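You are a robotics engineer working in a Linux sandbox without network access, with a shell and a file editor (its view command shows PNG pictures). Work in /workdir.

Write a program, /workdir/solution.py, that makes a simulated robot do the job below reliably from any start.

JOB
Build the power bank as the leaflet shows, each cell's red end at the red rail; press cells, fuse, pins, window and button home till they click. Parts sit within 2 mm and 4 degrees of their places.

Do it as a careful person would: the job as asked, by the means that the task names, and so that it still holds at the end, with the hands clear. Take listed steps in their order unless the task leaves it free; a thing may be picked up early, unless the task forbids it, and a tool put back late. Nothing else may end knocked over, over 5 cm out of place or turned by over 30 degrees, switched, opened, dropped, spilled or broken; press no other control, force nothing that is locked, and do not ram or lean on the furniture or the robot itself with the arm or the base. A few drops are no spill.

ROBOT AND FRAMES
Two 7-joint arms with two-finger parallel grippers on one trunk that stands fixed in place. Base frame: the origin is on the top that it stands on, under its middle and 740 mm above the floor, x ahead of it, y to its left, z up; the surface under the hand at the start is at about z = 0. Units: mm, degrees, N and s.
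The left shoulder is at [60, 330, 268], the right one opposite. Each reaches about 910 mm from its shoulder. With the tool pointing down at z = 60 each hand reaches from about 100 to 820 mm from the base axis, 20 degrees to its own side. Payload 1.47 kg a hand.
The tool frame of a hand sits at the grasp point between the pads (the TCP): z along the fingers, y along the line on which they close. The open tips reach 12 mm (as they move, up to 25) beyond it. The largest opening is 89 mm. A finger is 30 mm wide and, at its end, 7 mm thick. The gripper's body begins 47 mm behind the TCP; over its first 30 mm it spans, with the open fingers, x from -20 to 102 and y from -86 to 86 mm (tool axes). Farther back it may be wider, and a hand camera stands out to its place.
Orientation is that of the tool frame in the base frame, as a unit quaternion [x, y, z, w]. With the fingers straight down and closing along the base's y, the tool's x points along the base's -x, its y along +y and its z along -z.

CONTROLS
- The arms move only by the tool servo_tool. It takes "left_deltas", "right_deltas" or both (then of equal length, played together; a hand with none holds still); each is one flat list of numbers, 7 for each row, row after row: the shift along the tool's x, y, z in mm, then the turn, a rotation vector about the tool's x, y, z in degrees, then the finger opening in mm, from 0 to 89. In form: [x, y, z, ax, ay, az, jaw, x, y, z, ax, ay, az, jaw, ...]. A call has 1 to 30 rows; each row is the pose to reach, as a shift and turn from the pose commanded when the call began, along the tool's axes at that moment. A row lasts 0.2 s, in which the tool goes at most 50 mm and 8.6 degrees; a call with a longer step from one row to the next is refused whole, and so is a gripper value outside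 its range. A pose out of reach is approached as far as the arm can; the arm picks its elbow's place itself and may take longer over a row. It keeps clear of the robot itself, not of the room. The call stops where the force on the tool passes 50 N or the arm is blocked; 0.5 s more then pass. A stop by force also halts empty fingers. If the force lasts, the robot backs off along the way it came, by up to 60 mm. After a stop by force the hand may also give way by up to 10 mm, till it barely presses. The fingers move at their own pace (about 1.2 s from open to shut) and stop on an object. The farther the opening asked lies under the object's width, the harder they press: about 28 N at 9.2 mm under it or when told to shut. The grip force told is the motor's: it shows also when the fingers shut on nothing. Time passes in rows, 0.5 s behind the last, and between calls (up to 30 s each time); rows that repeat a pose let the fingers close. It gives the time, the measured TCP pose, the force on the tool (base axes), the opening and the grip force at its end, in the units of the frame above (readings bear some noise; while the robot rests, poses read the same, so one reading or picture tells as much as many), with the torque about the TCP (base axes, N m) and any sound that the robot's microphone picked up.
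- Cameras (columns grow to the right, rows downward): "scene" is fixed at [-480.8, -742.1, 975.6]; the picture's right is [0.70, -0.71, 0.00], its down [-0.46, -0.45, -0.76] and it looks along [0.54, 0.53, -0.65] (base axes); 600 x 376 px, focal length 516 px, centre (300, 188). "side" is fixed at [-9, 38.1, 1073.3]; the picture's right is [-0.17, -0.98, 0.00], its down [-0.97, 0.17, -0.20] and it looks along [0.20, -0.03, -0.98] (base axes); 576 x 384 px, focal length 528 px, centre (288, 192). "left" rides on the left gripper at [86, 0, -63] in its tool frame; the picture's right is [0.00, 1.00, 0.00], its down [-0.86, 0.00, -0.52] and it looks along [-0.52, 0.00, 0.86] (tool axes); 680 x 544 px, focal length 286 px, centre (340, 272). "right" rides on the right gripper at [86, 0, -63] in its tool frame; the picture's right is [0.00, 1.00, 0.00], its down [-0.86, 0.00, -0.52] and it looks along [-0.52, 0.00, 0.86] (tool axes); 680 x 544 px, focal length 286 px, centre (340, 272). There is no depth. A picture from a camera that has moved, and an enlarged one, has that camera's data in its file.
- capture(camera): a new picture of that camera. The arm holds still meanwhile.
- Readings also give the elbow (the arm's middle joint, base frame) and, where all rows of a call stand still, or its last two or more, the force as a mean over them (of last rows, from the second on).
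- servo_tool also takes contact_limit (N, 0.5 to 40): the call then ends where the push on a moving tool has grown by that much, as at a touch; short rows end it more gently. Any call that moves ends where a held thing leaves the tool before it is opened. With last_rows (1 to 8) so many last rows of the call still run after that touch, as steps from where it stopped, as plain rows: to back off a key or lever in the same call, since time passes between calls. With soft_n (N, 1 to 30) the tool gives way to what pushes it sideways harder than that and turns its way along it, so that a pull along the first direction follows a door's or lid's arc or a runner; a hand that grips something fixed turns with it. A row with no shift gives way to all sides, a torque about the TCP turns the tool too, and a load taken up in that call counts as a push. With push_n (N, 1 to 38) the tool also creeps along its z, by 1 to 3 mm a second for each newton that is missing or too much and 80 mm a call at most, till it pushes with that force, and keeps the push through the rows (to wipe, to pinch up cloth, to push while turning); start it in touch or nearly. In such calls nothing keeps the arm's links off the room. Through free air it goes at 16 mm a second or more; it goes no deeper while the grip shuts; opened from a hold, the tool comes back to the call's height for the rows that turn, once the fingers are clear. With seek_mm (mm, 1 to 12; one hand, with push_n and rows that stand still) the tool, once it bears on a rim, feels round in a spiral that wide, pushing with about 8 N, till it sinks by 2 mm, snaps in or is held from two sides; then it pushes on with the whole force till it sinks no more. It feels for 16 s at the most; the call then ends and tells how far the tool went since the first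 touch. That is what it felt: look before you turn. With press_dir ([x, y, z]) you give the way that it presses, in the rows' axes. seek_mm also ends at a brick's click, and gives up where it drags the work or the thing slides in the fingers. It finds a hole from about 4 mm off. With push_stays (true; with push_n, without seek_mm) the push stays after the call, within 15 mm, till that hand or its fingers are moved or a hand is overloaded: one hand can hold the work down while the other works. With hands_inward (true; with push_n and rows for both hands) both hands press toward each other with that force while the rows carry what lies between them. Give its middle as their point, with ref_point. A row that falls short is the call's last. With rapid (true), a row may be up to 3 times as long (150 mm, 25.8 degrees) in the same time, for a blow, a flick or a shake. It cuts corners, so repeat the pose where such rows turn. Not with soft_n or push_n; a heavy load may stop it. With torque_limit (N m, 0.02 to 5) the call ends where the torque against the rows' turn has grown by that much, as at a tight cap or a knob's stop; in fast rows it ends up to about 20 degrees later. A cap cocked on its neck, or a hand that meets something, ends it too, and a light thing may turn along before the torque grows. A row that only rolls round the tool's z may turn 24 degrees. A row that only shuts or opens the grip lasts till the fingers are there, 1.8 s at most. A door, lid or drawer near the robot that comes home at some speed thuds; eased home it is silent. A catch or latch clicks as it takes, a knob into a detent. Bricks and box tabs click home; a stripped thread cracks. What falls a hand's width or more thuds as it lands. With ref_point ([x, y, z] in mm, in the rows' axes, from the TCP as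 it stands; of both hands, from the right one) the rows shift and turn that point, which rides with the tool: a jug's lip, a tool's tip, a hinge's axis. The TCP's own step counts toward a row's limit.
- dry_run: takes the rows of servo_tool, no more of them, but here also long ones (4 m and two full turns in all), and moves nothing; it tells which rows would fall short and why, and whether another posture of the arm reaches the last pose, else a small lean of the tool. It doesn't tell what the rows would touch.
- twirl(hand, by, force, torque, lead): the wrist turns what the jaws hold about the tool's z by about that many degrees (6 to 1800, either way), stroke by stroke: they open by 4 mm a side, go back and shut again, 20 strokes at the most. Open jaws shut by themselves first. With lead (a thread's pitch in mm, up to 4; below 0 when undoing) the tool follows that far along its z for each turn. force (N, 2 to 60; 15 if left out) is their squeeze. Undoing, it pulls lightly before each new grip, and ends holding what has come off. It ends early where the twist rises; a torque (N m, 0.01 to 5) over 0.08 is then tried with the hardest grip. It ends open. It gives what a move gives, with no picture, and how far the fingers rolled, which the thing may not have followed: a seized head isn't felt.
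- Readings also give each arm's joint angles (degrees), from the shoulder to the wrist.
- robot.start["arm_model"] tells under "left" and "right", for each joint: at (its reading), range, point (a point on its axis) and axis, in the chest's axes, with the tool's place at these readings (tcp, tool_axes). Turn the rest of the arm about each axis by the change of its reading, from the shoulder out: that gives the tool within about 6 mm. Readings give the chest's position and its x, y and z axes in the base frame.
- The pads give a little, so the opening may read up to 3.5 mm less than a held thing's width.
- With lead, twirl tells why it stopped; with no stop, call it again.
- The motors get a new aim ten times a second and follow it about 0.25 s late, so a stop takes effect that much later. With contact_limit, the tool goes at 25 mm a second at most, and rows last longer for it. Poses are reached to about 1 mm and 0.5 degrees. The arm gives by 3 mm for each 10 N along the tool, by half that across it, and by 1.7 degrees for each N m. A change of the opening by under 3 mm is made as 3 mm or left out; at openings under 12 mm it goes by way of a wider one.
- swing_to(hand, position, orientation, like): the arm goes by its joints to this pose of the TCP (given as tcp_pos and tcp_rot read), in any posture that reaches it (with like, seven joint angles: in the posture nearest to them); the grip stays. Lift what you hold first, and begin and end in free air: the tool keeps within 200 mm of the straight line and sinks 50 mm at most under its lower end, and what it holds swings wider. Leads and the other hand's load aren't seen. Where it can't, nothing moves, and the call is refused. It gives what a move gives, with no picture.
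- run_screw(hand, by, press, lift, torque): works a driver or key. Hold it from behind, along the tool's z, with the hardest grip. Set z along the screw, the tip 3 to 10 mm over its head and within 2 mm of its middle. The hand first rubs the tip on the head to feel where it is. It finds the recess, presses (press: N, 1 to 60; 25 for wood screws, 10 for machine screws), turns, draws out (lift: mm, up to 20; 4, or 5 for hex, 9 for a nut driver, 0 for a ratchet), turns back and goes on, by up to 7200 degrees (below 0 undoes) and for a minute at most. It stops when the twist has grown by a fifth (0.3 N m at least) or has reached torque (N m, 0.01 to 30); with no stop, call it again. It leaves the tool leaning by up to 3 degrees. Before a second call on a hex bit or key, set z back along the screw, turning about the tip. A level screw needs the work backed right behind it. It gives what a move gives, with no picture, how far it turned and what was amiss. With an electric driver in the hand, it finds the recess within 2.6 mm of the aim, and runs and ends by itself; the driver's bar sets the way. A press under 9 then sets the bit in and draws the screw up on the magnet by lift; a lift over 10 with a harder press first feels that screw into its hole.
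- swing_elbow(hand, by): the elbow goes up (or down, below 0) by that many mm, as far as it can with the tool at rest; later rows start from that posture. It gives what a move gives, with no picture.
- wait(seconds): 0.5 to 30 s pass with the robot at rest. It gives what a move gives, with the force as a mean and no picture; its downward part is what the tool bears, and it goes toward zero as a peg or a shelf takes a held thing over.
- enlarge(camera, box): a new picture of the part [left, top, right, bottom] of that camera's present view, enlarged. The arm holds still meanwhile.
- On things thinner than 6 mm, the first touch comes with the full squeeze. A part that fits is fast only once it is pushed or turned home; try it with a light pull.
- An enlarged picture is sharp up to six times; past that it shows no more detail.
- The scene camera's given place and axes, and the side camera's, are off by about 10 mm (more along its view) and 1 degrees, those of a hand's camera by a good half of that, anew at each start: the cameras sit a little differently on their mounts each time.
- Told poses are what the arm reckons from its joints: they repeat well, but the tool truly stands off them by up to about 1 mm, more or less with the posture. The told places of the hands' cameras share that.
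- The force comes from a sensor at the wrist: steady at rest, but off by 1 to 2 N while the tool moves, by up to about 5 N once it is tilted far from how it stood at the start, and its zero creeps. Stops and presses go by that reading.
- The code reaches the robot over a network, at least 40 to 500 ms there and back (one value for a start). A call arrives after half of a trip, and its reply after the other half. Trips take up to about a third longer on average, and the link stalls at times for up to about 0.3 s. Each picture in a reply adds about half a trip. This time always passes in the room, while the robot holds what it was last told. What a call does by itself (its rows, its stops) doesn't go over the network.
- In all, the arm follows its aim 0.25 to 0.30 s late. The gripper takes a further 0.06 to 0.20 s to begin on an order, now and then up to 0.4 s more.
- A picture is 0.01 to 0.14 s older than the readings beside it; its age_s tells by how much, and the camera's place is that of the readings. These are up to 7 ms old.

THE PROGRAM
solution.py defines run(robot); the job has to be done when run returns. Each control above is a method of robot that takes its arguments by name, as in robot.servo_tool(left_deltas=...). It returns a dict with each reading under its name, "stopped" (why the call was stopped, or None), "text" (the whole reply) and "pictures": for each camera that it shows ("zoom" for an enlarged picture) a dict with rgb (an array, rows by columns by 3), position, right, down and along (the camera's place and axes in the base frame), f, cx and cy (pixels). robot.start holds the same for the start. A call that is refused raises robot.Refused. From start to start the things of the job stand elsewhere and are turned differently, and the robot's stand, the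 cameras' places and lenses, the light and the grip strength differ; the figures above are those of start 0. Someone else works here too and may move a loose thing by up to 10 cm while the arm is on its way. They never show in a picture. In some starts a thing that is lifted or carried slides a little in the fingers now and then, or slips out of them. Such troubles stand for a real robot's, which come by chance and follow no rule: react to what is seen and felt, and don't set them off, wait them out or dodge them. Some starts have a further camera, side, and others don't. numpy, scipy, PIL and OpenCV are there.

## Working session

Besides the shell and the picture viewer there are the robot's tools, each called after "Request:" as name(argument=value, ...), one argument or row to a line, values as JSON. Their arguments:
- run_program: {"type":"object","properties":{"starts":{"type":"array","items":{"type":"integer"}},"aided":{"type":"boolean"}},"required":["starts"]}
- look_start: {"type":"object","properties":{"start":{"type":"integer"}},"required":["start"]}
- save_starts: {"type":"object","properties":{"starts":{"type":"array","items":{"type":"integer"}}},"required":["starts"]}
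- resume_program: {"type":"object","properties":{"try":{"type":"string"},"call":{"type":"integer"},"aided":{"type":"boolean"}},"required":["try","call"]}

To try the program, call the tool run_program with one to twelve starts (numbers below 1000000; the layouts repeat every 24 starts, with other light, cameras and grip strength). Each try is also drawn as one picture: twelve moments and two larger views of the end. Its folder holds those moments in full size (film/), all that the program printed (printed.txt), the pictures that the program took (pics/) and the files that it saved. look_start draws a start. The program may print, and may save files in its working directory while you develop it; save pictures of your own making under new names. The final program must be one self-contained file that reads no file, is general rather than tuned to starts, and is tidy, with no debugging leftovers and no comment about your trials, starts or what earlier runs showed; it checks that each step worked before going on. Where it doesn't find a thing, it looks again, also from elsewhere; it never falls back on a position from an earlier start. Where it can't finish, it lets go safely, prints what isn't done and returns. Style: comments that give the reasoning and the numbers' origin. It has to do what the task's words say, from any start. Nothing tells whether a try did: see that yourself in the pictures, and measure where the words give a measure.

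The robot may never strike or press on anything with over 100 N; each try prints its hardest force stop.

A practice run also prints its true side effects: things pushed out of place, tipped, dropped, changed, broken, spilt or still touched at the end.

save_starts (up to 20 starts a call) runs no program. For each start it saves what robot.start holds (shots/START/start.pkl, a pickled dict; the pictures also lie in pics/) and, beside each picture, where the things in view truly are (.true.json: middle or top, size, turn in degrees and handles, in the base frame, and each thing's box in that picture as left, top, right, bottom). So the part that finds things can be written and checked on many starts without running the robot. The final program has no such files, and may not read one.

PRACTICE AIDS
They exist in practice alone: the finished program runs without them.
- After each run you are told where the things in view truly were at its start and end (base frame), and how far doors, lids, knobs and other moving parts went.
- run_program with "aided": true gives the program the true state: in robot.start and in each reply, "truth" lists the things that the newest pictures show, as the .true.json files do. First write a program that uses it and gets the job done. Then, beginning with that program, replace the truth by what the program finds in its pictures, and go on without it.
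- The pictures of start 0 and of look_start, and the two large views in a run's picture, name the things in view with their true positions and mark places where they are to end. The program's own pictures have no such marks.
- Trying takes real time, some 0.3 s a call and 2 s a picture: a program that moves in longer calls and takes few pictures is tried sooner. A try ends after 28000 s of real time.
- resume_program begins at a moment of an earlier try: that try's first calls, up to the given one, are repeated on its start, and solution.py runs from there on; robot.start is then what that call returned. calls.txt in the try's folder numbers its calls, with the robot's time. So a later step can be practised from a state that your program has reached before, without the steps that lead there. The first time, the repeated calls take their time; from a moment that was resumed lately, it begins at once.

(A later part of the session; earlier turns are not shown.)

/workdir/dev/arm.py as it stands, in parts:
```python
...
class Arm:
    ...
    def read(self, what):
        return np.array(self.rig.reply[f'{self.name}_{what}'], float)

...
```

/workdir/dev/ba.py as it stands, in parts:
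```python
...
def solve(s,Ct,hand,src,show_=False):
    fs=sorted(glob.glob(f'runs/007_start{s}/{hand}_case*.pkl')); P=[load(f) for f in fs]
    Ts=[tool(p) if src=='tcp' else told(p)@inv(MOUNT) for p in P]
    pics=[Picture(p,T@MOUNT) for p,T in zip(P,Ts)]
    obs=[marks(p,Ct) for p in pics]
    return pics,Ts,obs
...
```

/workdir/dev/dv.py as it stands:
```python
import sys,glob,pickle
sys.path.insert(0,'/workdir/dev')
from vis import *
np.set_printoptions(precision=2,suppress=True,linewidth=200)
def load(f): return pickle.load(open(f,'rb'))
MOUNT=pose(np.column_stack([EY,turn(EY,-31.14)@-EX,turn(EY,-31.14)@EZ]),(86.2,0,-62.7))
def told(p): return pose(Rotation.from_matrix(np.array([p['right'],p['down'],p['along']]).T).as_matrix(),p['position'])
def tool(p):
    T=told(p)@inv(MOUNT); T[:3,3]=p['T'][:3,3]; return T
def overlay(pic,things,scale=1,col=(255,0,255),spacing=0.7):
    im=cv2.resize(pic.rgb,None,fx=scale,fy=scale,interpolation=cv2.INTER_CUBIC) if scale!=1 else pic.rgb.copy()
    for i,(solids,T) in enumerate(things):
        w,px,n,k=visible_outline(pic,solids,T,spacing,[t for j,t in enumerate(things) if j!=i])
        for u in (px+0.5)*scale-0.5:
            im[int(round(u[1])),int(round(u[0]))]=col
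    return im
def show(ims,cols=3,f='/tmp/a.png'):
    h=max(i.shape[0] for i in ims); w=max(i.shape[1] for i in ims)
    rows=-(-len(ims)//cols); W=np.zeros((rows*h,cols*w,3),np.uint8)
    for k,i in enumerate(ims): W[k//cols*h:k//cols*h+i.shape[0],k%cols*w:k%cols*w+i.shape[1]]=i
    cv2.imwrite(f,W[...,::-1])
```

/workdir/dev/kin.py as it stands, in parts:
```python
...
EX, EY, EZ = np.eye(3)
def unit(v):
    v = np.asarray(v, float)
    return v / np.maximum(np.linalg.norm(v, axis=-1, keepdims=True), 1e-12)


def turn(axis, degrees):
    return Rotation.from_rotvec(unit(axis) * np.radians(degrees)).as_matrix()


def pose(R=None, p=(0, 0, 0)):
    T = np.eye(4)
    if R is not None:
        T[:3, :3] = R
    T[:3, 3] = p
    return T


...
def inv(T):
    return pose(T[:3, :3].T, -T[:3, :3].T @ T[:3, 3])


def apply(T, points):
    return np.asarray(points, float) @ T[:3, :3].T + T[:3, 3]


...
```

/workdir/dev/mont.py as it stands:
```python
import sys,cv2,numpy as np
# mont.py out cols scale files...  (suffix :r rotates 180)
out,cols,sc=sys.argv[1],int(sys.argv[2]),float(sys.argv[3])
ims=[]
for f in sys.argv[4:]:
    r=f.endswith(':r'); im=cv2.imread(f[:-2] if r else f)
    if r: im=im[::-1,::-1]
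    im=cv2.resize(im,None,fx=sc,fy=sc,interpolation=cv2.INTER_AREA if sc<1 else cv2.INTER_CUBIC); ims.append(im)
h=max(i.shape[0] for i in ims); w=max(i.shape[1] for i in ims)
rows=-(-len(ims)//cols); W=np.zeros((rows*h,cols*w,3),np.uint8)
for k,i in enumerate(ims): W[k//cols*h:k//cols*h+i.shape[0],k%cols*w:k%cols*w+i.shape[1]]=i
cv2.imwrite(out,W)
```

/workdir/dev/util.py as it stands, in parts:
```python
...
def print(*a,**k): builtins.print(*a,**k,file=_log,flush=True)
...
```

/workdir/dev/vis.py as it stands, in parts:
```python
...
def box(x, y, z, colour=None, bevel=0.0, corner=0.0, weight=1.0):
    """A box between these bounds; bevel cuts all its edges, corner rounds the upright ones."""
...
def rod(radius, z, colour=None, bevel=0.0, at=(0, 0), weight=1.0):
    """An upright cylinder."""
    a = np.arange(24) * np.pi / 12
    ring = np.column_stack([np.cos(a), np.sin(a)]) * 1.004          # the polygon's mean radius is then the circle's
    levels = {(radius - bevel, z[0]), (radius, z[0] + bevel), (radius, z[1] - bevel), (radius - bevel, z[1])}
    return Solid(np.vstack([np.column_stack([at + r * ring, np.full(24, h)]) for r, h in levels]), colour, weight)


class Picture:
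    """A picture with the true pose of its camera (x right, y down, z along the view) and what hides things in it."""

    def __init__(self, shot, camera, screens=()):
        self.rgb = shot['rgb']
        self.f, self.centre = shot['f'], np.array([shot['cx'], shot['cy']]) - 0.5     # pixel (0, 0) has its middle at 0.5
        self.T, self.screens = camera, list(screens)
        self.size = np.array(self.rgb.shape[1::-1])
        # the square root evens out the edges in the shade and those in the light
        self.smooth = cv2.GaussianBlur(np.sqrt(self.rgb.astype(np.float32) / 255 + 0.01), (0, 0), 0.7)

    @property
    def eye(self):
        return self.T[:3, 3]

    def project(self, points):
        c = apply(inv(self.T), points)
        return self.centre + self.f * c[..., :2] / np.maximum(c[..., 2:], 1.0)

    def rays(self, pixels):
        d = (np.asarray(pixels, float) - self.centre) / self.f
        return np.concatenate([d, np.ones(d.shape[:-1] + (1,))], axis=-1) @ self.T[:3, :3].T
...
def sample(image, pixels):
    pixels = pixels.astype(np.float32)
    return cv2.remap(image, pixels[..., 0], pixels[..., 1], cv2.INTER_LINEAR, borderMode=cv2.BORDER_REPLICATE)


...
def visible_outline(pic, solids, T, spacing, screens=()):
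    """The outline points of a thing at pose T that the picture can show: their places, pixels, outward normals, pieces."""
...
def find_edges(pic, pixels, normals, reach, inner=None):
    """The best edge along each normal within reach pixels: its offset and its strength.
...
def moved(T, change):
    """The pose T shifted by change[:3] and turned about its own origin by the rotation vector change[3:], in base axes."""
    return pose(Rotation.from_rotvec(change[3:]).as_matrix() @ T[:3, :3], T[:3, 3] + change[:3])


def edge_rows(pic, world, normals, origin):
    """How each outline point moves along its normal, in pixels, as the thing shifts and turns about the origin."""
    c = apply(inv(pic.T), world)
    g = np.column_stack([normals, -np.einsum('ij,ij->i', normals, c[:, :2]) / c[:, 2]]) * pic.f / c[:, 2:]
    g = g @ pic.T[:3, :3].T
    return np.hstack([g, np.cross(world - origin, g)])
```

View /tmp/a.png

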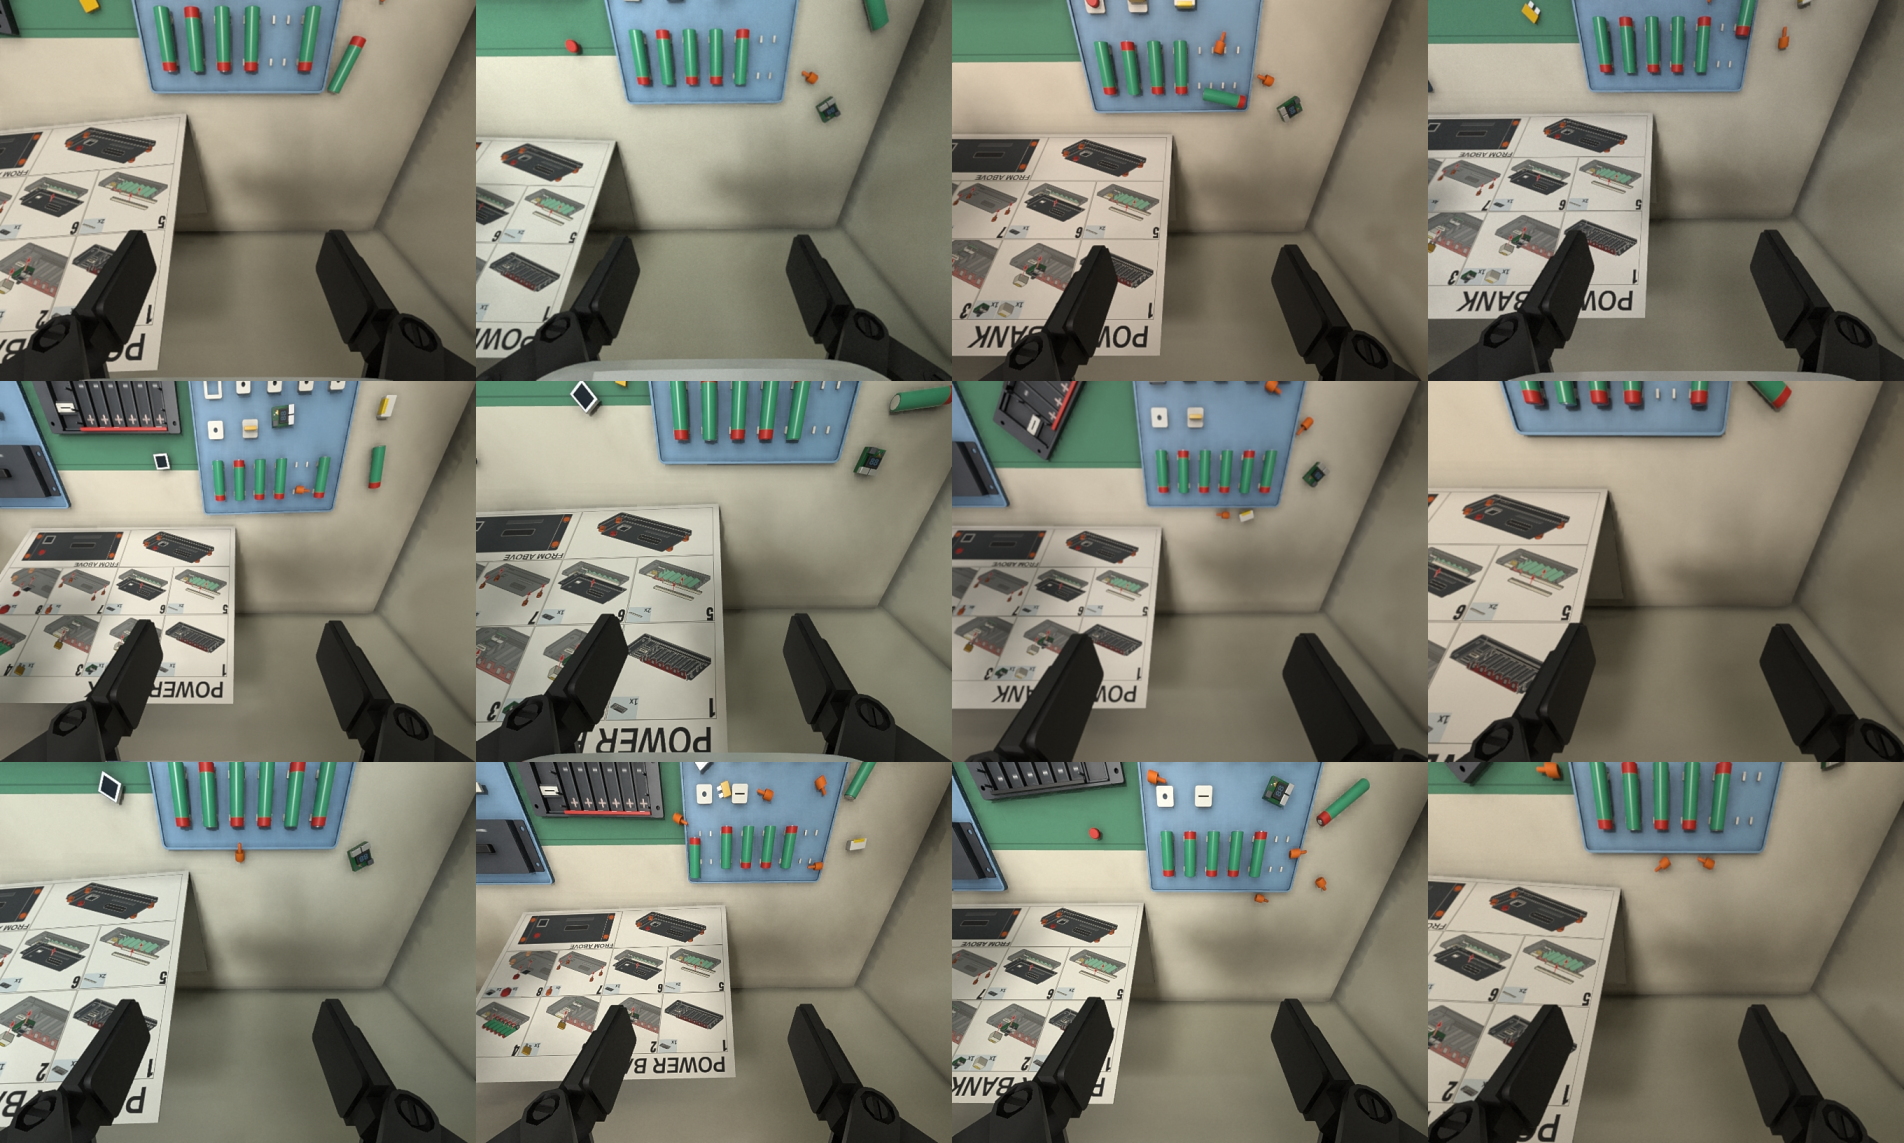

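```bash
cd /workdir; python3 - <<'EOF'
s=open('dev/vis.py').read()
s=s.replace('''class Picture:
''','''def band(value, low, high, soft):
    return np.clip(np.minimum(value - low, high - value) / soft + 0.5, 0, 1)


# Hue (degrees), saturation and brightness of each colour; the bounds lie midway between the things' own colours.
COLOURS = {'red': ((-20, 13), (0.5, 2), (0.1, 2)), 'orange': ((14, 32), (0.52, 2), (0.12, 2)),
           'yellow': ((34, 64), (0.5, 2), (0.2, 2)), 'green': ((138, 175), (0.46, 2), (0.12, 2)),
           'pcb': ((95, 165), (0.33, 2), (0.06, 0.5)), 'blue': ((188, 228), (0.16, 2), (0.22, 2)),
           'white': ((-99, 400), (-1, 0.27), (0.36, 2)), 'grey': ((-99, 400), (-1, 0.22), (-1, 0.52)),
           'black': ((-99, 400), (-1, 2), (-1, 0.24)), 'metal': ((-99, 400), (-1, 0.25), (0.25, 2))}


class Picture:
''')
s=s.replace('''0.01), (0, 0), 0.7)
''','''0.01), (0, 0), 0.7)
        self.hsv = cv2.cvtColor(cv2.GaussianBlur(self.rgb.astype(np.float32) / 255, (0, 0), 0.6), cv2.COLOR_RGB2HSV)
        self.hsv[..., 0] -= 360 * (self.hsv[..., 0] > 330)
        self.maps = {}

    def like(self, colour):
        """How like that colour each pixel is, from 0 to 1."""
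        if colour not in self.maps:
            bounds = zip(cv2.split(self.hsv), COLOURS[colour], (5, 0.1, 0.1))
            self.maps[colour] = np.prod([band(v, *b, soft) for v, b, soft in bounds], axis=0, dtype=np.float32)
        return self.maps[colour]
''')
s+='''

def edge_terms(pic, solids, T, reach, screens=()):
    """Edges near the thing's outline (reach in mm): their rows and offsets in mm, their weights and their pieces."""
    scale = pic.scale(T[:3, 3])
    world, pixels, normals, piece = visible_outline(pic, solids, T, max(0.7, 2.5 / scale), screens)
    offset, strength = np.zeros((2, len(piece)))
    colours = np.array([s.colour or '' for s in solids])[piece]
    for colour in set(colours):
        these = colours == colour
        inner = (lambda line: sample(pic.like(colour), line)) if colour in COLOURS else None
        offset[these], strength[these] = find_edges(pic, pixels[these], normals[these], max(reach * scale, 1.5), inner)
    weight = np.array([s.weight for s in solids])[piece] * np.clip((strength - 0.015) / 0.06, 0, 1)
    return edge_rows(pic, world, normals, T[:3, 3]) / scale, offset / scale, weight, piece


def stiffness(shifts, turns, axes=np.eye(3)):
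    """The information in knowing a pose to within these mm and degrees, along these axes."""
    A = np.kron(np.eye(2), axes[:3, :3])
    return A @ np.diag(1 / np.r_[np.broadcast_to(shifts, 3), np.radians(np.broadcast_to(turns, 3))] ** 2) @ A.T


def offset_of(T, start):
    return np.r_[T[:3, 3] - start[:3, 3], Rotation.from_matrix(T[:3, :3] @ start[:3, :3].T).as_rotvec()]


VIEW_ERROR = stiffness(0.3, 0.05)                                   # how well the arm knows where its camera is


def solve_edges(terms, prior, drift, slack, tolerance):
    """One robust step for the unknowns and for each view's own error. terms: for each view its rows for the unknowns,
    its rows for its own error, offsets and weights. drift: how far the unknowns are from their prior's middle."""
    step, own = np.zeros(len(prior)), np.zeros_like(slack)
    for width in (2 * tolerance, tolerance, tolerance):
        H, g, kept = prior.copy(), -prior @ drift, []
        for (A, B, offset, weight), before, now in zip(terms, slack, own):
            w = weight / (1 + ((offset - A @ step - B @ now) / width) ** 2) ** 2 / 0.5 ** 2     # 0.5 mm: neighbours err alike
            Aw, Bw = A.T * w, B.T * w
            spread = np.linalg.inv(Bw @ B + VIEW_ERROR)
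            pull, link = Bw @ offset - VIEW_ERROR @ before, Aw @ B
            H += Aw @ A - link @ spread @ link.T
            g += Aw @ offset - link @ spread @ pull
            kept.append((spread, pull, link))
        step = np.linalg.solve(H, g)
        own = np.array([spread @ (pull - link.T @ step) for spread, pull, link in kept])
    return step, own


def fit(solids, T, pics, prior, reaches=(3, 2, 1.2, 0.8, 0.8), screens=(), middle=None):
    """The pose near T at which the thing's outline lies on edges in all the pictures, and the share of it that does."""
    middle = T if middle is None else middle
    slack = np.zeros((len(pics), 6))
    for reach in reaches:
        found = [edge_terms(pic, solids, moved(T, d), reach, screens) for pic, d in zip(pics, slack)]
        step, own = solve_edges([(A, A, offset, w) for A, offset, w, _ in found], prior, offset_of(T, middle), slack, reach / 2)
        T, slack = moved(T, step), slack + own
    hits, count = 0.0, 1e-9
    for pic, (A, offset, w, piece), d in zip(pics, found, own):
        hits += np.sum(w * (np.abs(offset - A @ (step + d)) < 0.25 + 0.6 / pic.scale(T[:3, 3])))
        count += sum(solids[k].weight for k in piece)
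    return T, hits / count
'''
open('dev/vis.py','w').write(s)
EOF
cat > dev/meas.py <<'EOF'
from dv import *
def hit(pic,solids,T,reach,model,P,names,screens=()):
    scale=pic.scale(T[:3,3])
    world,px,n,piece=visible_outline(pic,solids,T,max(0.7,2.5/scale),screens)
    A,off,w,piece=edge_terms(pic,solids,T,reach,screens)
    g=A[:,:3]@T[:3,:3]   # mm-rows in the thing's axes
    J=np.zeros((len(w),len(names)))
    for i,alt in enumerate(model):
        for k in set(piece):
            if alt[k].points.shape!=solids[k].points.shape or not np.allclose(np.sort(alt[k].points,0),np.sort(solids[k].points,0)):
                m=piece==k
                if getattr(solids[k],'hole',False): continue
                J[m,i]=((g[m]@alt[k].points.T).max(1)-(g[m]@solids[k].points.T).max(1))/0.05
    return A,J,off,w
def cam_link(Tc,origin):
    """object twist (about origin, base axes) that equals a camera twist given in the camera's axes"""
    R=Tc[:3,:3]; d=origin-Tc[:3,3]
    return -np.block([[R,-np.cross(np.eye(3),d)@R*1.0],[np.zeros((3,3)),R]]) if False else -np.block([[R,np.cross(R.T,d).T],[np.zeros((3,3)),R]])
def measure(make,P,names,sets,reaches=(3,2,1.5,1,.8,.6,.6,.5),sd=1.5,verbose=True):
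    """sets: list of dict(T, prior, views=[[pkl..]..], mount, free_mount). Returns P"""
    P=dict(P); P0=dict(P); n=len(names)
    for S in sets:
        S.setdefault('T0',S['T']); S.setdefault('slack',np.zeros((len(S['views']),6)))
        S.setdefault('pics',[[Picture(p,np.eye(4)) for p in v] for v in S['views']])
    N=n+12*len(sets)
    for reach in reaches:
        solids=make(P); alts=[make({**P,k:P[k]+0.05}) for k in names]; terms=[]; prior=np.zeros((N,N)); drift=np.zeros(N)
        prior[:n,:n]=np.eye(n)/sd**2; drift[:n]=[P[k]-P0[k] for k in names]
        for s,S in enumerate(sets):
            o=n+12*s; prior[o:o+6,o:o+6]=S['prior']; drift[o:o+6]=offset_of(S['T'],S['T0'])
            prior[o+6:o+12,o+6:o+12]=stiffness(10,2) if S.get('free_mount') else stiffness(1e-3,1e-4)
            for v,pics,d in zip(S['views'],S['pics'],S['slack']):
                rows=[]
                for p,pic in zip(v,pics):
                    pic.T=tool(p)@S['mount']; A,J,off,w=hit(pic,solids,moved(S['T'],d),reach,alts,P,names,S.get('screens',()))
                    F=np.zeros((len(w),N)); F[:,:n]=J; F[:,o:o+6]=A; F[:,o+6:o+12]=A@cam_link(pic.T,S['T'][:3,3]); rows.append((F,A,off,w))
                terms.append([np.concatenate(x) for x in zip(*rows)])
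        slack=np.vstack([S['slack'] for S in sets]); step,own=solve_edges(terms,prior,drift,slack,reach/2); j=0
        for i,k in enumerate(names): P[k]+=step[i]
        for s,S in enumerate(sets):
            o=n+12*s; S['T']=moved(S['T'],step[o:o+6]); S['mount']=S['mount']@moved(np.eye(4),step[o+6:o+12]); S['slack']=S['slack']+own[j:j+len(S['views'])]; j+=len(S['views'])
    if verbose:
        print({k:round(float(P[k]),2) for k in names})
        for S in sets: print('T',S['T'][:3,3],Rotation.from_matrix(S['T'][:3,:3]).as_euler('ZYX',degrees=True),'mount',(S['mount']-MOUNT)[:3,3],Rotation.from_matrix(MOUNT[:3,:3].T@S['mount'][:3,:3]).as_rotvec(degrees=True),'slack',S['slack'][:,:3].std(0))
    return P
def pics_of(S,solids,which,scale=1):
    return [overlay(S['pics'][j][i],[(solids,moved(S['T'],S['slack'][j]))],scale) for j,i in which]
EOF
cat > dev/m_case.py <<'EOF'
from meas import *
P=dict(x0=-72.5,pitch=22.2,yp=22,ym=-18.5,fl=4.5,hx=96.5,hy=28,hr=3,top=14,fx=86,L=104,W=41,r0=-84.5,r1=50.5,ry0=34,ry1=38,rz=22,
 ux=68,uy=9.5,ul=12.5,uw=5,uz=12,sl=7.3,sw=1,pl=6,pw=1.1,ml=3.2,mw=1.5,px0=-85,px1=51,py0=10,py1=27,pr=1.2,pz=25,dz=12,dw=1.1,wx0=82,wx1=85,wz=15,lz=8,b0=-32,b1=2,t0=17,t1=34,lx=54)
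def make(P,full=False):
    globals().update(P); S=[]
    for k in range(6):
        x=x0+pitch*k
        S+=[box((x-pl,x+pl),(yp-pw,yp+pw),(fl-.05,fl),'white'),box((x-pw,x+pw),(yp-pl,yp+pl),(fl-.05,fl),'white'),box((x-ml,x+ml),(ym-mw,ym+mw),(fl-.05,fl),'white')]
    for k in range(7):
        x=x0+pitch*(k-.5); S.append(box((x-dw,x+dw),(-34,34),(3,dz),'any' if FULL else None,bevel=.4))
    for a in(-1,1):
        S.append(box((a*fx,a*L),(-W,W),(0,top),'grey',bevel=.3,corner=3))
        S.append(box((-fx,fx),(a*(W-3),a*W),(0,top),'grey',bevel=.3,weight=0.3))
        S.append(box((r0,r1),(a*ry0,a*ry1),(3,rz),'red' if a>0 else None,bevel=.5))
        for b in(-1,1): S.append(rod(hr,(top,top+.03),'black',at=(a*hx,b*hy)))
        for x in(px0,px1):
            for y in(py0,py1): S.append(box((x-pr,x+pr),(a*y-pr,a*y+pr),(10,pz),'any' if FULL else None,bevel=.4))
    S+=[box((ux-ul,ux+ul),(uy-uw,uy+uw),(uz-.05,uz),'white',corner=1),box((ux-sl,ux+sl),(uy-sw,uy+sw),(uz,uz+.03),'any')]
    S+=[box((wx0,wx1),(-35,35),(3,wz),'any' if FULL else None,bevel=.4)]
    c='any' if FULL else None
    S+=[box((lx,wx0),(y,y+d),(3,lz),c,bevel=.4) for y,d in((b0,-2),(b1,2),(t0,-2),(t1,2))]+[box((lx-2,lx),(-35,35),(3,lz),c,bevel=.4)]
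    return S
FULL=False
if __name__=='__main__':
    S=dict(T=pose(turn(EZ,-90),(213,-70,0)),prior=stiffness((2,2,.01),(.01,.01,2)),mount=MOUNT@moved(np.eye(4),np.zeros(6)),free_mount=True,
       views=[[load(f'/workdir/runs/008_start2/{n}{k}.pkl') for n in('cw','ca','cb')] for k in range(6)])
    r=load('/tmp/ba2.pkl') if __import__('os').path.exists('/tmp/ba2.pkl') else None
    x=r['tcp',2,'right']; print(x[:17]); S['mount']=MOUNT@pose(Rotation.from_rotvec(np.radians(x[10:13])).as_matrix(),x[7:10])
    measure(make,P,[],[S],reaches=(3,2,1.5))
    P=measure(make,P,'x0 pitch yp ym fl hx hy hr top r0 r1 ry0 ry1 rz ux uy ul uw uz sl sw pl pw ml mw'.split(),[S],reaches=(2,2,1.5,1,.8,.6,.6))
    pickle.dump((P,S['T'],S['mount'],S['slack']),open('/workdir/dev/case1.pkl','wb'))
    FULL=True
    show(pics_of(S,make(P),[(0,1),(1,1),(2,1),(3,1),(4,2),(5,2)]))
EOF
cd dev; time python3 m_case.py
```

```text
[-62.65  19.27  18.9  -16.     6.42  83.78  24.3    1.31  -3.82  31.31  -0.02   0.05   0.58   0.41  -0.    -2.61  -0.48]
{}
T [212.8  -68.96  -0.  ] [-90.36  -0.01  -0.  ] mount [-13.62   3.36  27.93] [ 0.13 -0.57  1.04] slack [1.55 0.63 1.81]
{'x0': -74.46, 'pitch': 22.22, 'yp': 21.38, 'ym': -17.32, 'fl': 5.2, 'hx': 98.75, 'hy': 27.61, 'hr': 5.65, 'top': 15.46, 'r0': -85.22, 'r1': 51.01, 'ry0': 33.59, 'ry1': 34.29, 'rz': 24.06, 'ux': 64.52, 'uy': 10.49, 'ul': 11.07, 'uw': 3.29, 'uz': 11.67, 'sl': 7.09, 'sw': 0.0, 'pl': 5.51, 'pw': 1.2, 'ml': 3.3, 'mw': 1.45}
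T [212.76 -70.53   0.  ] [-89.68  -0.    -0.  ] mount [-10.68   1.3   29.83] [-0.89  0.34 -0.13] slack [1.45 0.47 0.57]
real	0m9.902s
user	0m10.386s
sys	0m0.464s
```

View /tmp/a.png

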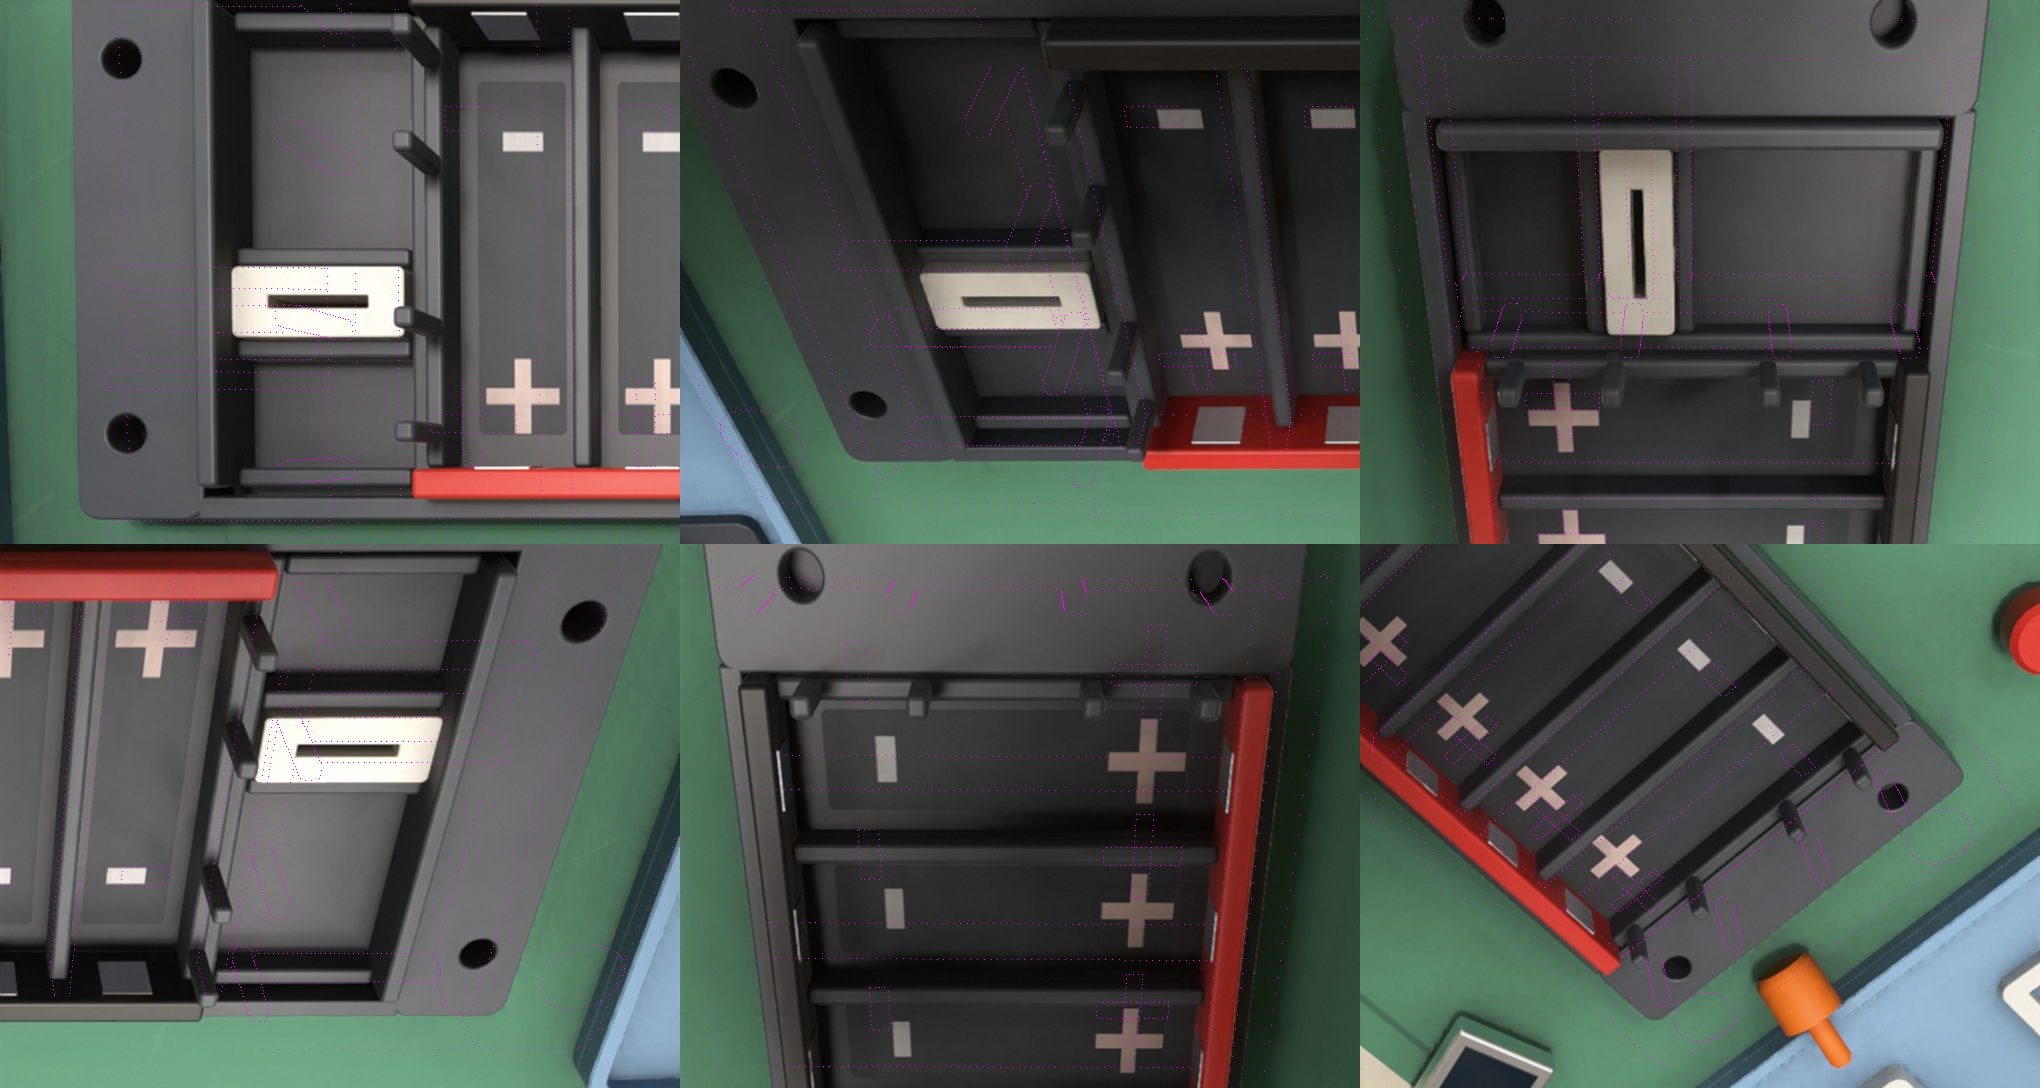

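```bash
cd /workdir; ls runs/007_start2 | grep _f | grep png | tr '\n' ' '; python3 dev/mont.py /tmp/a.png 3 0.85 runs/007_start2/left_f{89,89a,40,14,0}.png runs/008_start2/right_bg.png
```

```text
left_f0.png left_f0a.png left_f14.png left_f14a.png left_f40.png left_f40a.png left_f89.png left_f89a.png left_f89b.png right_f0.png right_f0a.png right_f14.png right_f14a.png right_f40.png right_f40a.png right_f89.png right_f89a.png right_f89b.png 
```

View /tmp/a.png

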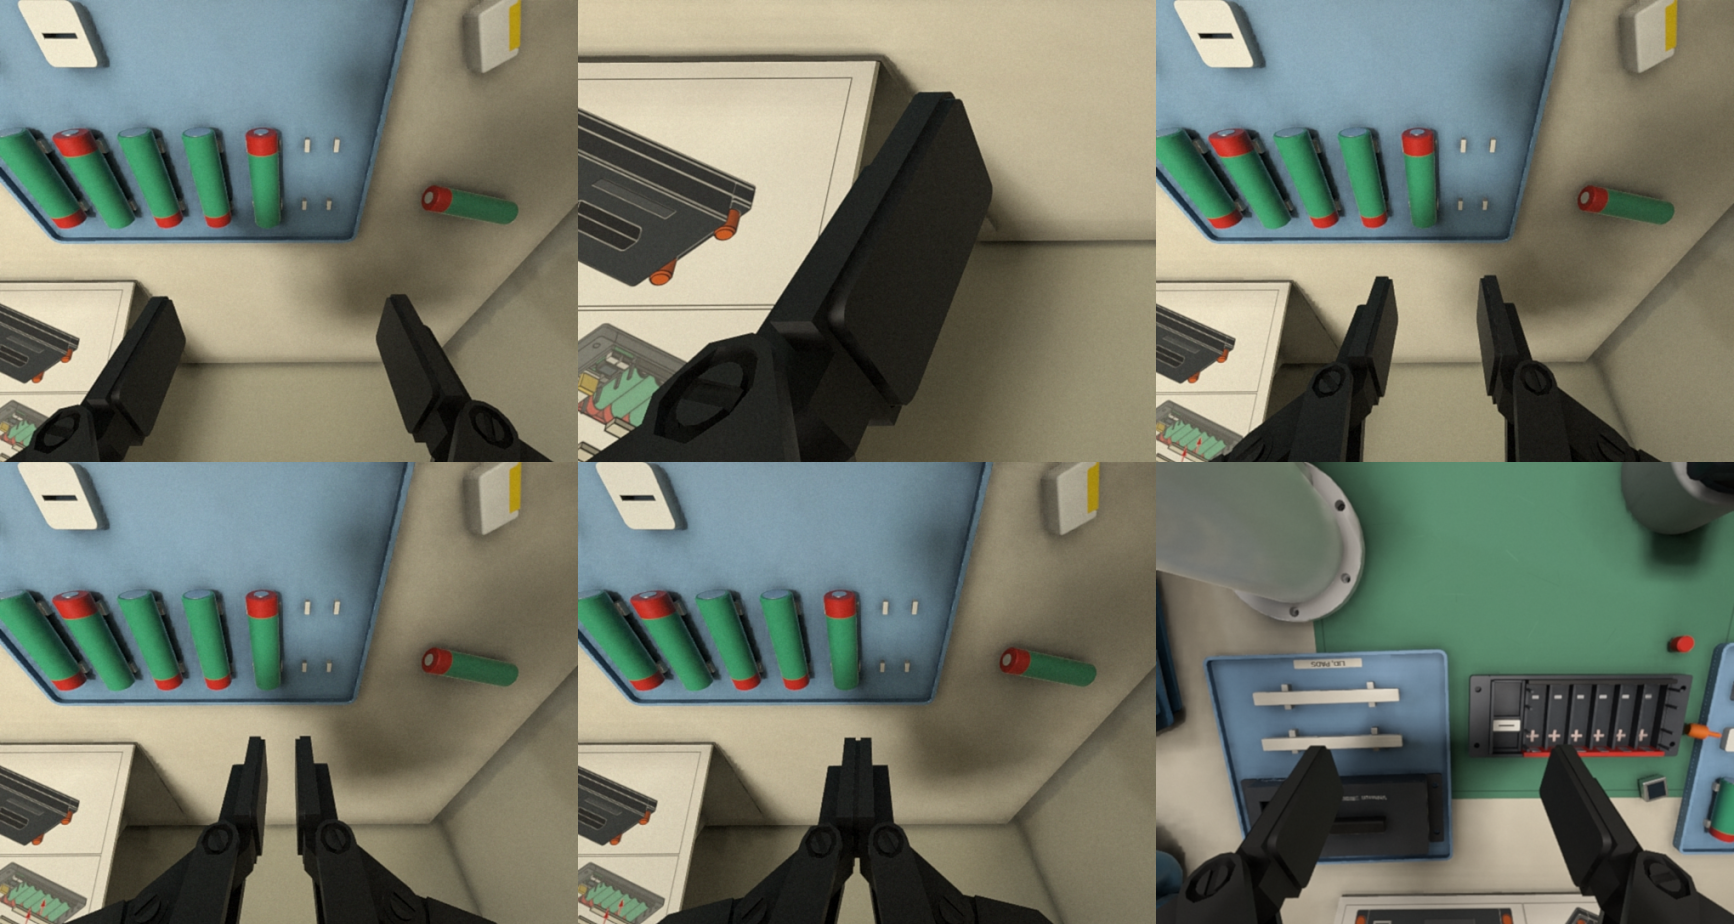

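```bash
cd /workdir; cat > dev/meas.py <<'EOF'
from dv import *
def hit(pic,solids,T,reach,alts,screens=()):
    A,off,w,piece=edge_terms(pic,solids,T,reach,screens)
    g=A[:,:3]@T[:3,:3]; J=np.zeros((len(w),len(alts)))
    for i,alt in enumerate(alts):
        for k in set(piece):
            if alt[k].points.shape!=solids[k].points.shape or np.abs(alt[k].points.sum(0)-solids[k].points.sum(0)).max()+abs((alt[k].points**2).sum()-(solids[k].points**2).sum())>1e-6:
                m=piece==k; J[m,i]=((g[m]@alt[k].points.T).max(1)-(g[m]@solids[k].points.T).max(1))/0.05
    return A,J,off,w
def cam_link(Tc,origin):
    R=Tc[:3,:3]; d=origin-Tc[:3,3]
    return -np.block([[R,np.cross(R.T,d).T],[np.zeros((3,3)),R]])
class Var:
    def __init__(s,T,prior): s.T=s.T0=T; s.prior=prior
class View:
    def __init__(s,make,obj,mount,shots,rigid=False,screens=()):
        s.make,s.obj,s.mount,s.shots,s.rigid,s.screens=make,obj,mount,shots,rigid,screens; s.pics=[Picture(p,np.eye(4)) for p in shots]; s.slack=np.zeros(6)
    def pose(s): return tool(s.shots[0]) if s.obj is None else moved(s.obj.T,s.slack)
    def draw(s,P,i=0,scale=1): return overlay(s.pics[i],[(s.make(P),s.pose())],scale,spacing=0.4)
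def measure(P,names,views,reaches=(3,2,1.5,1,.8,.6,.6,.5),sd=1.5,verbose=True):
    P=dict(P); P0=dict(P); n=len(names); V=[]
    for v in views:
        for x in (v.obj,v.mount):
            if x is not None and not any(x is y for y in V): V.append(x)
    at={id(x):n+6*i for i,x in enumerate(V)}; N=n+6*len(V)
    for reach in reaches:
        cache={}; terms=[]; prior=np.zeros((N,N)); drift=np.zeros(N)
        prior[:n,:n]=np.eye(n)/sd**2; drift[:n]=[P[k]-P0[k] for k in names]
        for x in V: o=at[id(x)]; prior[o:o+6,o:o+6]=x.prior; drift[o:o+6]=offset_of(x.T,x.T0) if not getattr(x,'cam',0) else offset_of(inv(x.T0)@x.T,np.eye(4))
        for v in views:
            if v.make not in cache:
                class Spy(dict):
                    used=set()
                    def __getitem__(s,k): s.used.add(k); return dict.__getitem__(s,k)
                sp=Spy(P); solids=v.make(sp); cache[v.make]=solids,[v.make({**P,k:P[k]+0.05}) if k in sp.used else solids for k in names]
            solids,alts=cache[v.make]; rows=[]; T=v.pose()
            for p,pic in zip(v.shots,v.pics):
                pic.T=(T if v.obj is None else tool(p))@v.mount.T; A,J,off,w=hit(pic,solids,T,reach,alts,v.screens)
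                F=np.zeros((len(w),N)); F[:,:n]=J
                if v.obj is not None: o=at[id(v.obj)]; F[:,o:o+6]=A
                o=at[id(v.mount)]; F[:,o:o+6]=A@cam_link(pic.T,T[:3,3]); rows.append((F,A*(v.obj is not None),off,w))
            terms.append([np.concatenate(x) for x in zip(*rows)])
        step,own=solve_edges(terms,prior,drift,np.array([v.slack for v in views]),reach/2)
        for i,k in enumerate(names): P[k]+=step[i]
        for x in V:
            d=step[at[id(x)]:][:6]; x.T=x.T@moved(np.eye(4),d) if getattr(x,'cam',0) else moved(x.T,d)
        for v,d in zip(views,own): v.slack=v.slack+d
    if verbose:
        print({k:round(float(P[k]),2) for k in names})
        for x in V:
            if getattr(x,'cam',0):
                if x.prior[0,0]<100: print(' mount',(x.T-MOUNT)[:3,3],Rotation.from_matrix(MOUNT[:3,:3].T@x.T[:3,:3]).as_rotvec(degrees=True))
            else: print(' T',x.T[:3,3],Rotation.from_matrix(x.T[:3,:3]).as_euler('ZYX',degrees=True),'slack',np.std([v.slack[:3] for v in views if v.obj is x],axis=0))
    return P
def Mount(T=MOUNT,free=True):
    m=Var(T,stiffness(10,2) if free else stiffness(1e-3,1e-4)); m.cam=1; return m
EOF
cat > dev/m_fing.py <<'EOF'
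from meas import *
import functools
F=dict(fw=15,pw_=14,pin=1.2,pt=2,ft=7,rib=17,rt=12,rw=15,g0=0,t89=0,t0=0,back=37)
def tip_of(gap):
    s=(35.465-(89-gap)/2)/55; return 12+55*np.sqrt(1-s*s)-42.04
@functools.cache
def fingers(gap):
    def make(P):
        tip=tip_of(gap)+P['t0']+(P['t89']-P['t0'])*(gap/89)**2; h=gap/2+P['g0']; S=[]
        for a in(-1,1):
            S+=[box((-P['fw'],P['fw']),(a*(h+P['pt']),a*(h+P['ft'])),(tip-P['back'],tip),'black',bevel=.3),
                box((-P['pw_'],P['pw_']),(a*h,a*(h+P['pt']+1)),(tip-P['back']+1,tip-P['pin']),'black',bevel=.6),
                box((-P['rw'],P['rw']),(a*(h+P['ft']-1),a*(h+P['rt'])),(tip-P['back'],tip-P['rib']),'black',bevel=.3),
                box((-15,17),(a*(h+5),a*(h+20)),(tip-70,tip-P['back']+5))]
        return S
    return make
def render(pic,solids,T,scale=1):
    m=np.zeros(pic.size[::-1],np.uint8)
    for s in solids:
        if s.colour: cv2.fillConvexPoly(m,cv2.convexHull((pic.project(apply(T,s.points))*16).astype(np.int32)),1,shift=4)
    return m
def coarse(p):
    """tips from the dark mask"""
    pic=Picture(p,MOUNT); dark=cv2.morphologyEx((pic.like('black')>.5).astype(np.uint8),cv2.MORPH_OPEN,np.ones((7,7)))
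    n,lab=cv2.connectedComponents(dark); tips=[]
    for sl in (slice(0,340),slice(340,680)):
        ids=set(lab[-3,sl][:200] if sl.start==0 else lab[-3,sl][-200:])-{0}; m=np.isin(lab,list(ids)); m2=np.zeros_like(m); m2[:,sl]=m[:,sl]
        v,u=np.nonzero(m2); top=v<v.min()+3; tips.append((u[top].mean(),v.min()))
    tips=np.array(tips); want=np.array([(15,a*(p['gap']/2+4.5),tip_of(p['gap'])) for a in(-1,1)])
    rays=pic.rays(tips); A=np.vstack([np.eye(3)-np.outer(r,r) for r in unit(rays)]); b=np.concatenate([(np.eye(3)-np.outer(r,r))@w for r,w in zip(unit(rays),want)])
    return pose(MOUNT[:3,:3],np.linalg.lstsq(A,b,rcond=None)[0])
if __name__=='__main__':
    views=[]; M={}
    for s in (0,2,3):
        L=lambda n: load(f'/workdir/runs/007_start{s}/left_{n}.pkl')
        M[s]=Mount(coarse(L('f89'))); print((M[s].T-MOUNT)[:3,3],[L(n)['gap'] for n in ('f89','f89a','f40','f14','f0')])
        for ns in (('f89','f89a','f89b'),('f40a',),('f14a',),('f0a',)):
            views.append(View(fingers(L(ns[0])['gap']),None,M[s],[L(n) for n in ns]))
    measure(F,[],views,reaches=(3,2,1.5))
    F=measure(F,'pw_ pin pt ft rib rt rw g0 t89'.split(),views,reaches=(2,2,1.5,1,.8,.6,.5,.4))
    show([views[4].draw(F,1)]+[views[k].draw(F) for k in (5,6,7)],2)
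    pickle.dump((F,{s:m.T for s,m in M.items()}),open('fing1.pkl','wb'))
EOF
cd dev; time python3 m_fing.py
```

```text
[-6.53 -0.16  0.79] [88.7, 88.7, 40.5, 14.5, 0.0]
[2.95 4.03 3.41] [88.8, 88.8, 39.7, 13.7, 0.0]
[-4.04 -1.04  3.89] [88.8, 88.8, 40.4, 14.4, 0.0]
{}
 mount [-4.16 -1.7  -0.75] [0.03 0.05 0.18]
 mount [3.94 3.92 2.14] [-0.42  0.14  0.52]
 mount [-2.89 -0.05  3.28] [-0.63 -0.29  0.72]
{'pw_': 15.87, 'pin': -1.34, 'pt': 0.89, 'ft': 7.11, 'rib': 9.51, 'rt': 13.77, 'rw': 7.47, 'g0': -0.08, 't89': -0.07}
 mount [-3.37 -1.39 -1.67] [ 0.12 -0.32  0.74]
 mount [1.66 3.89 3.85] [-0.01  0.17  0.55]
 mount [-5.9  -0.97  3.97] [0.47 0.12 0.63]
real	0m4.670s
user	0m4.639s
sys	0m0.220s
```

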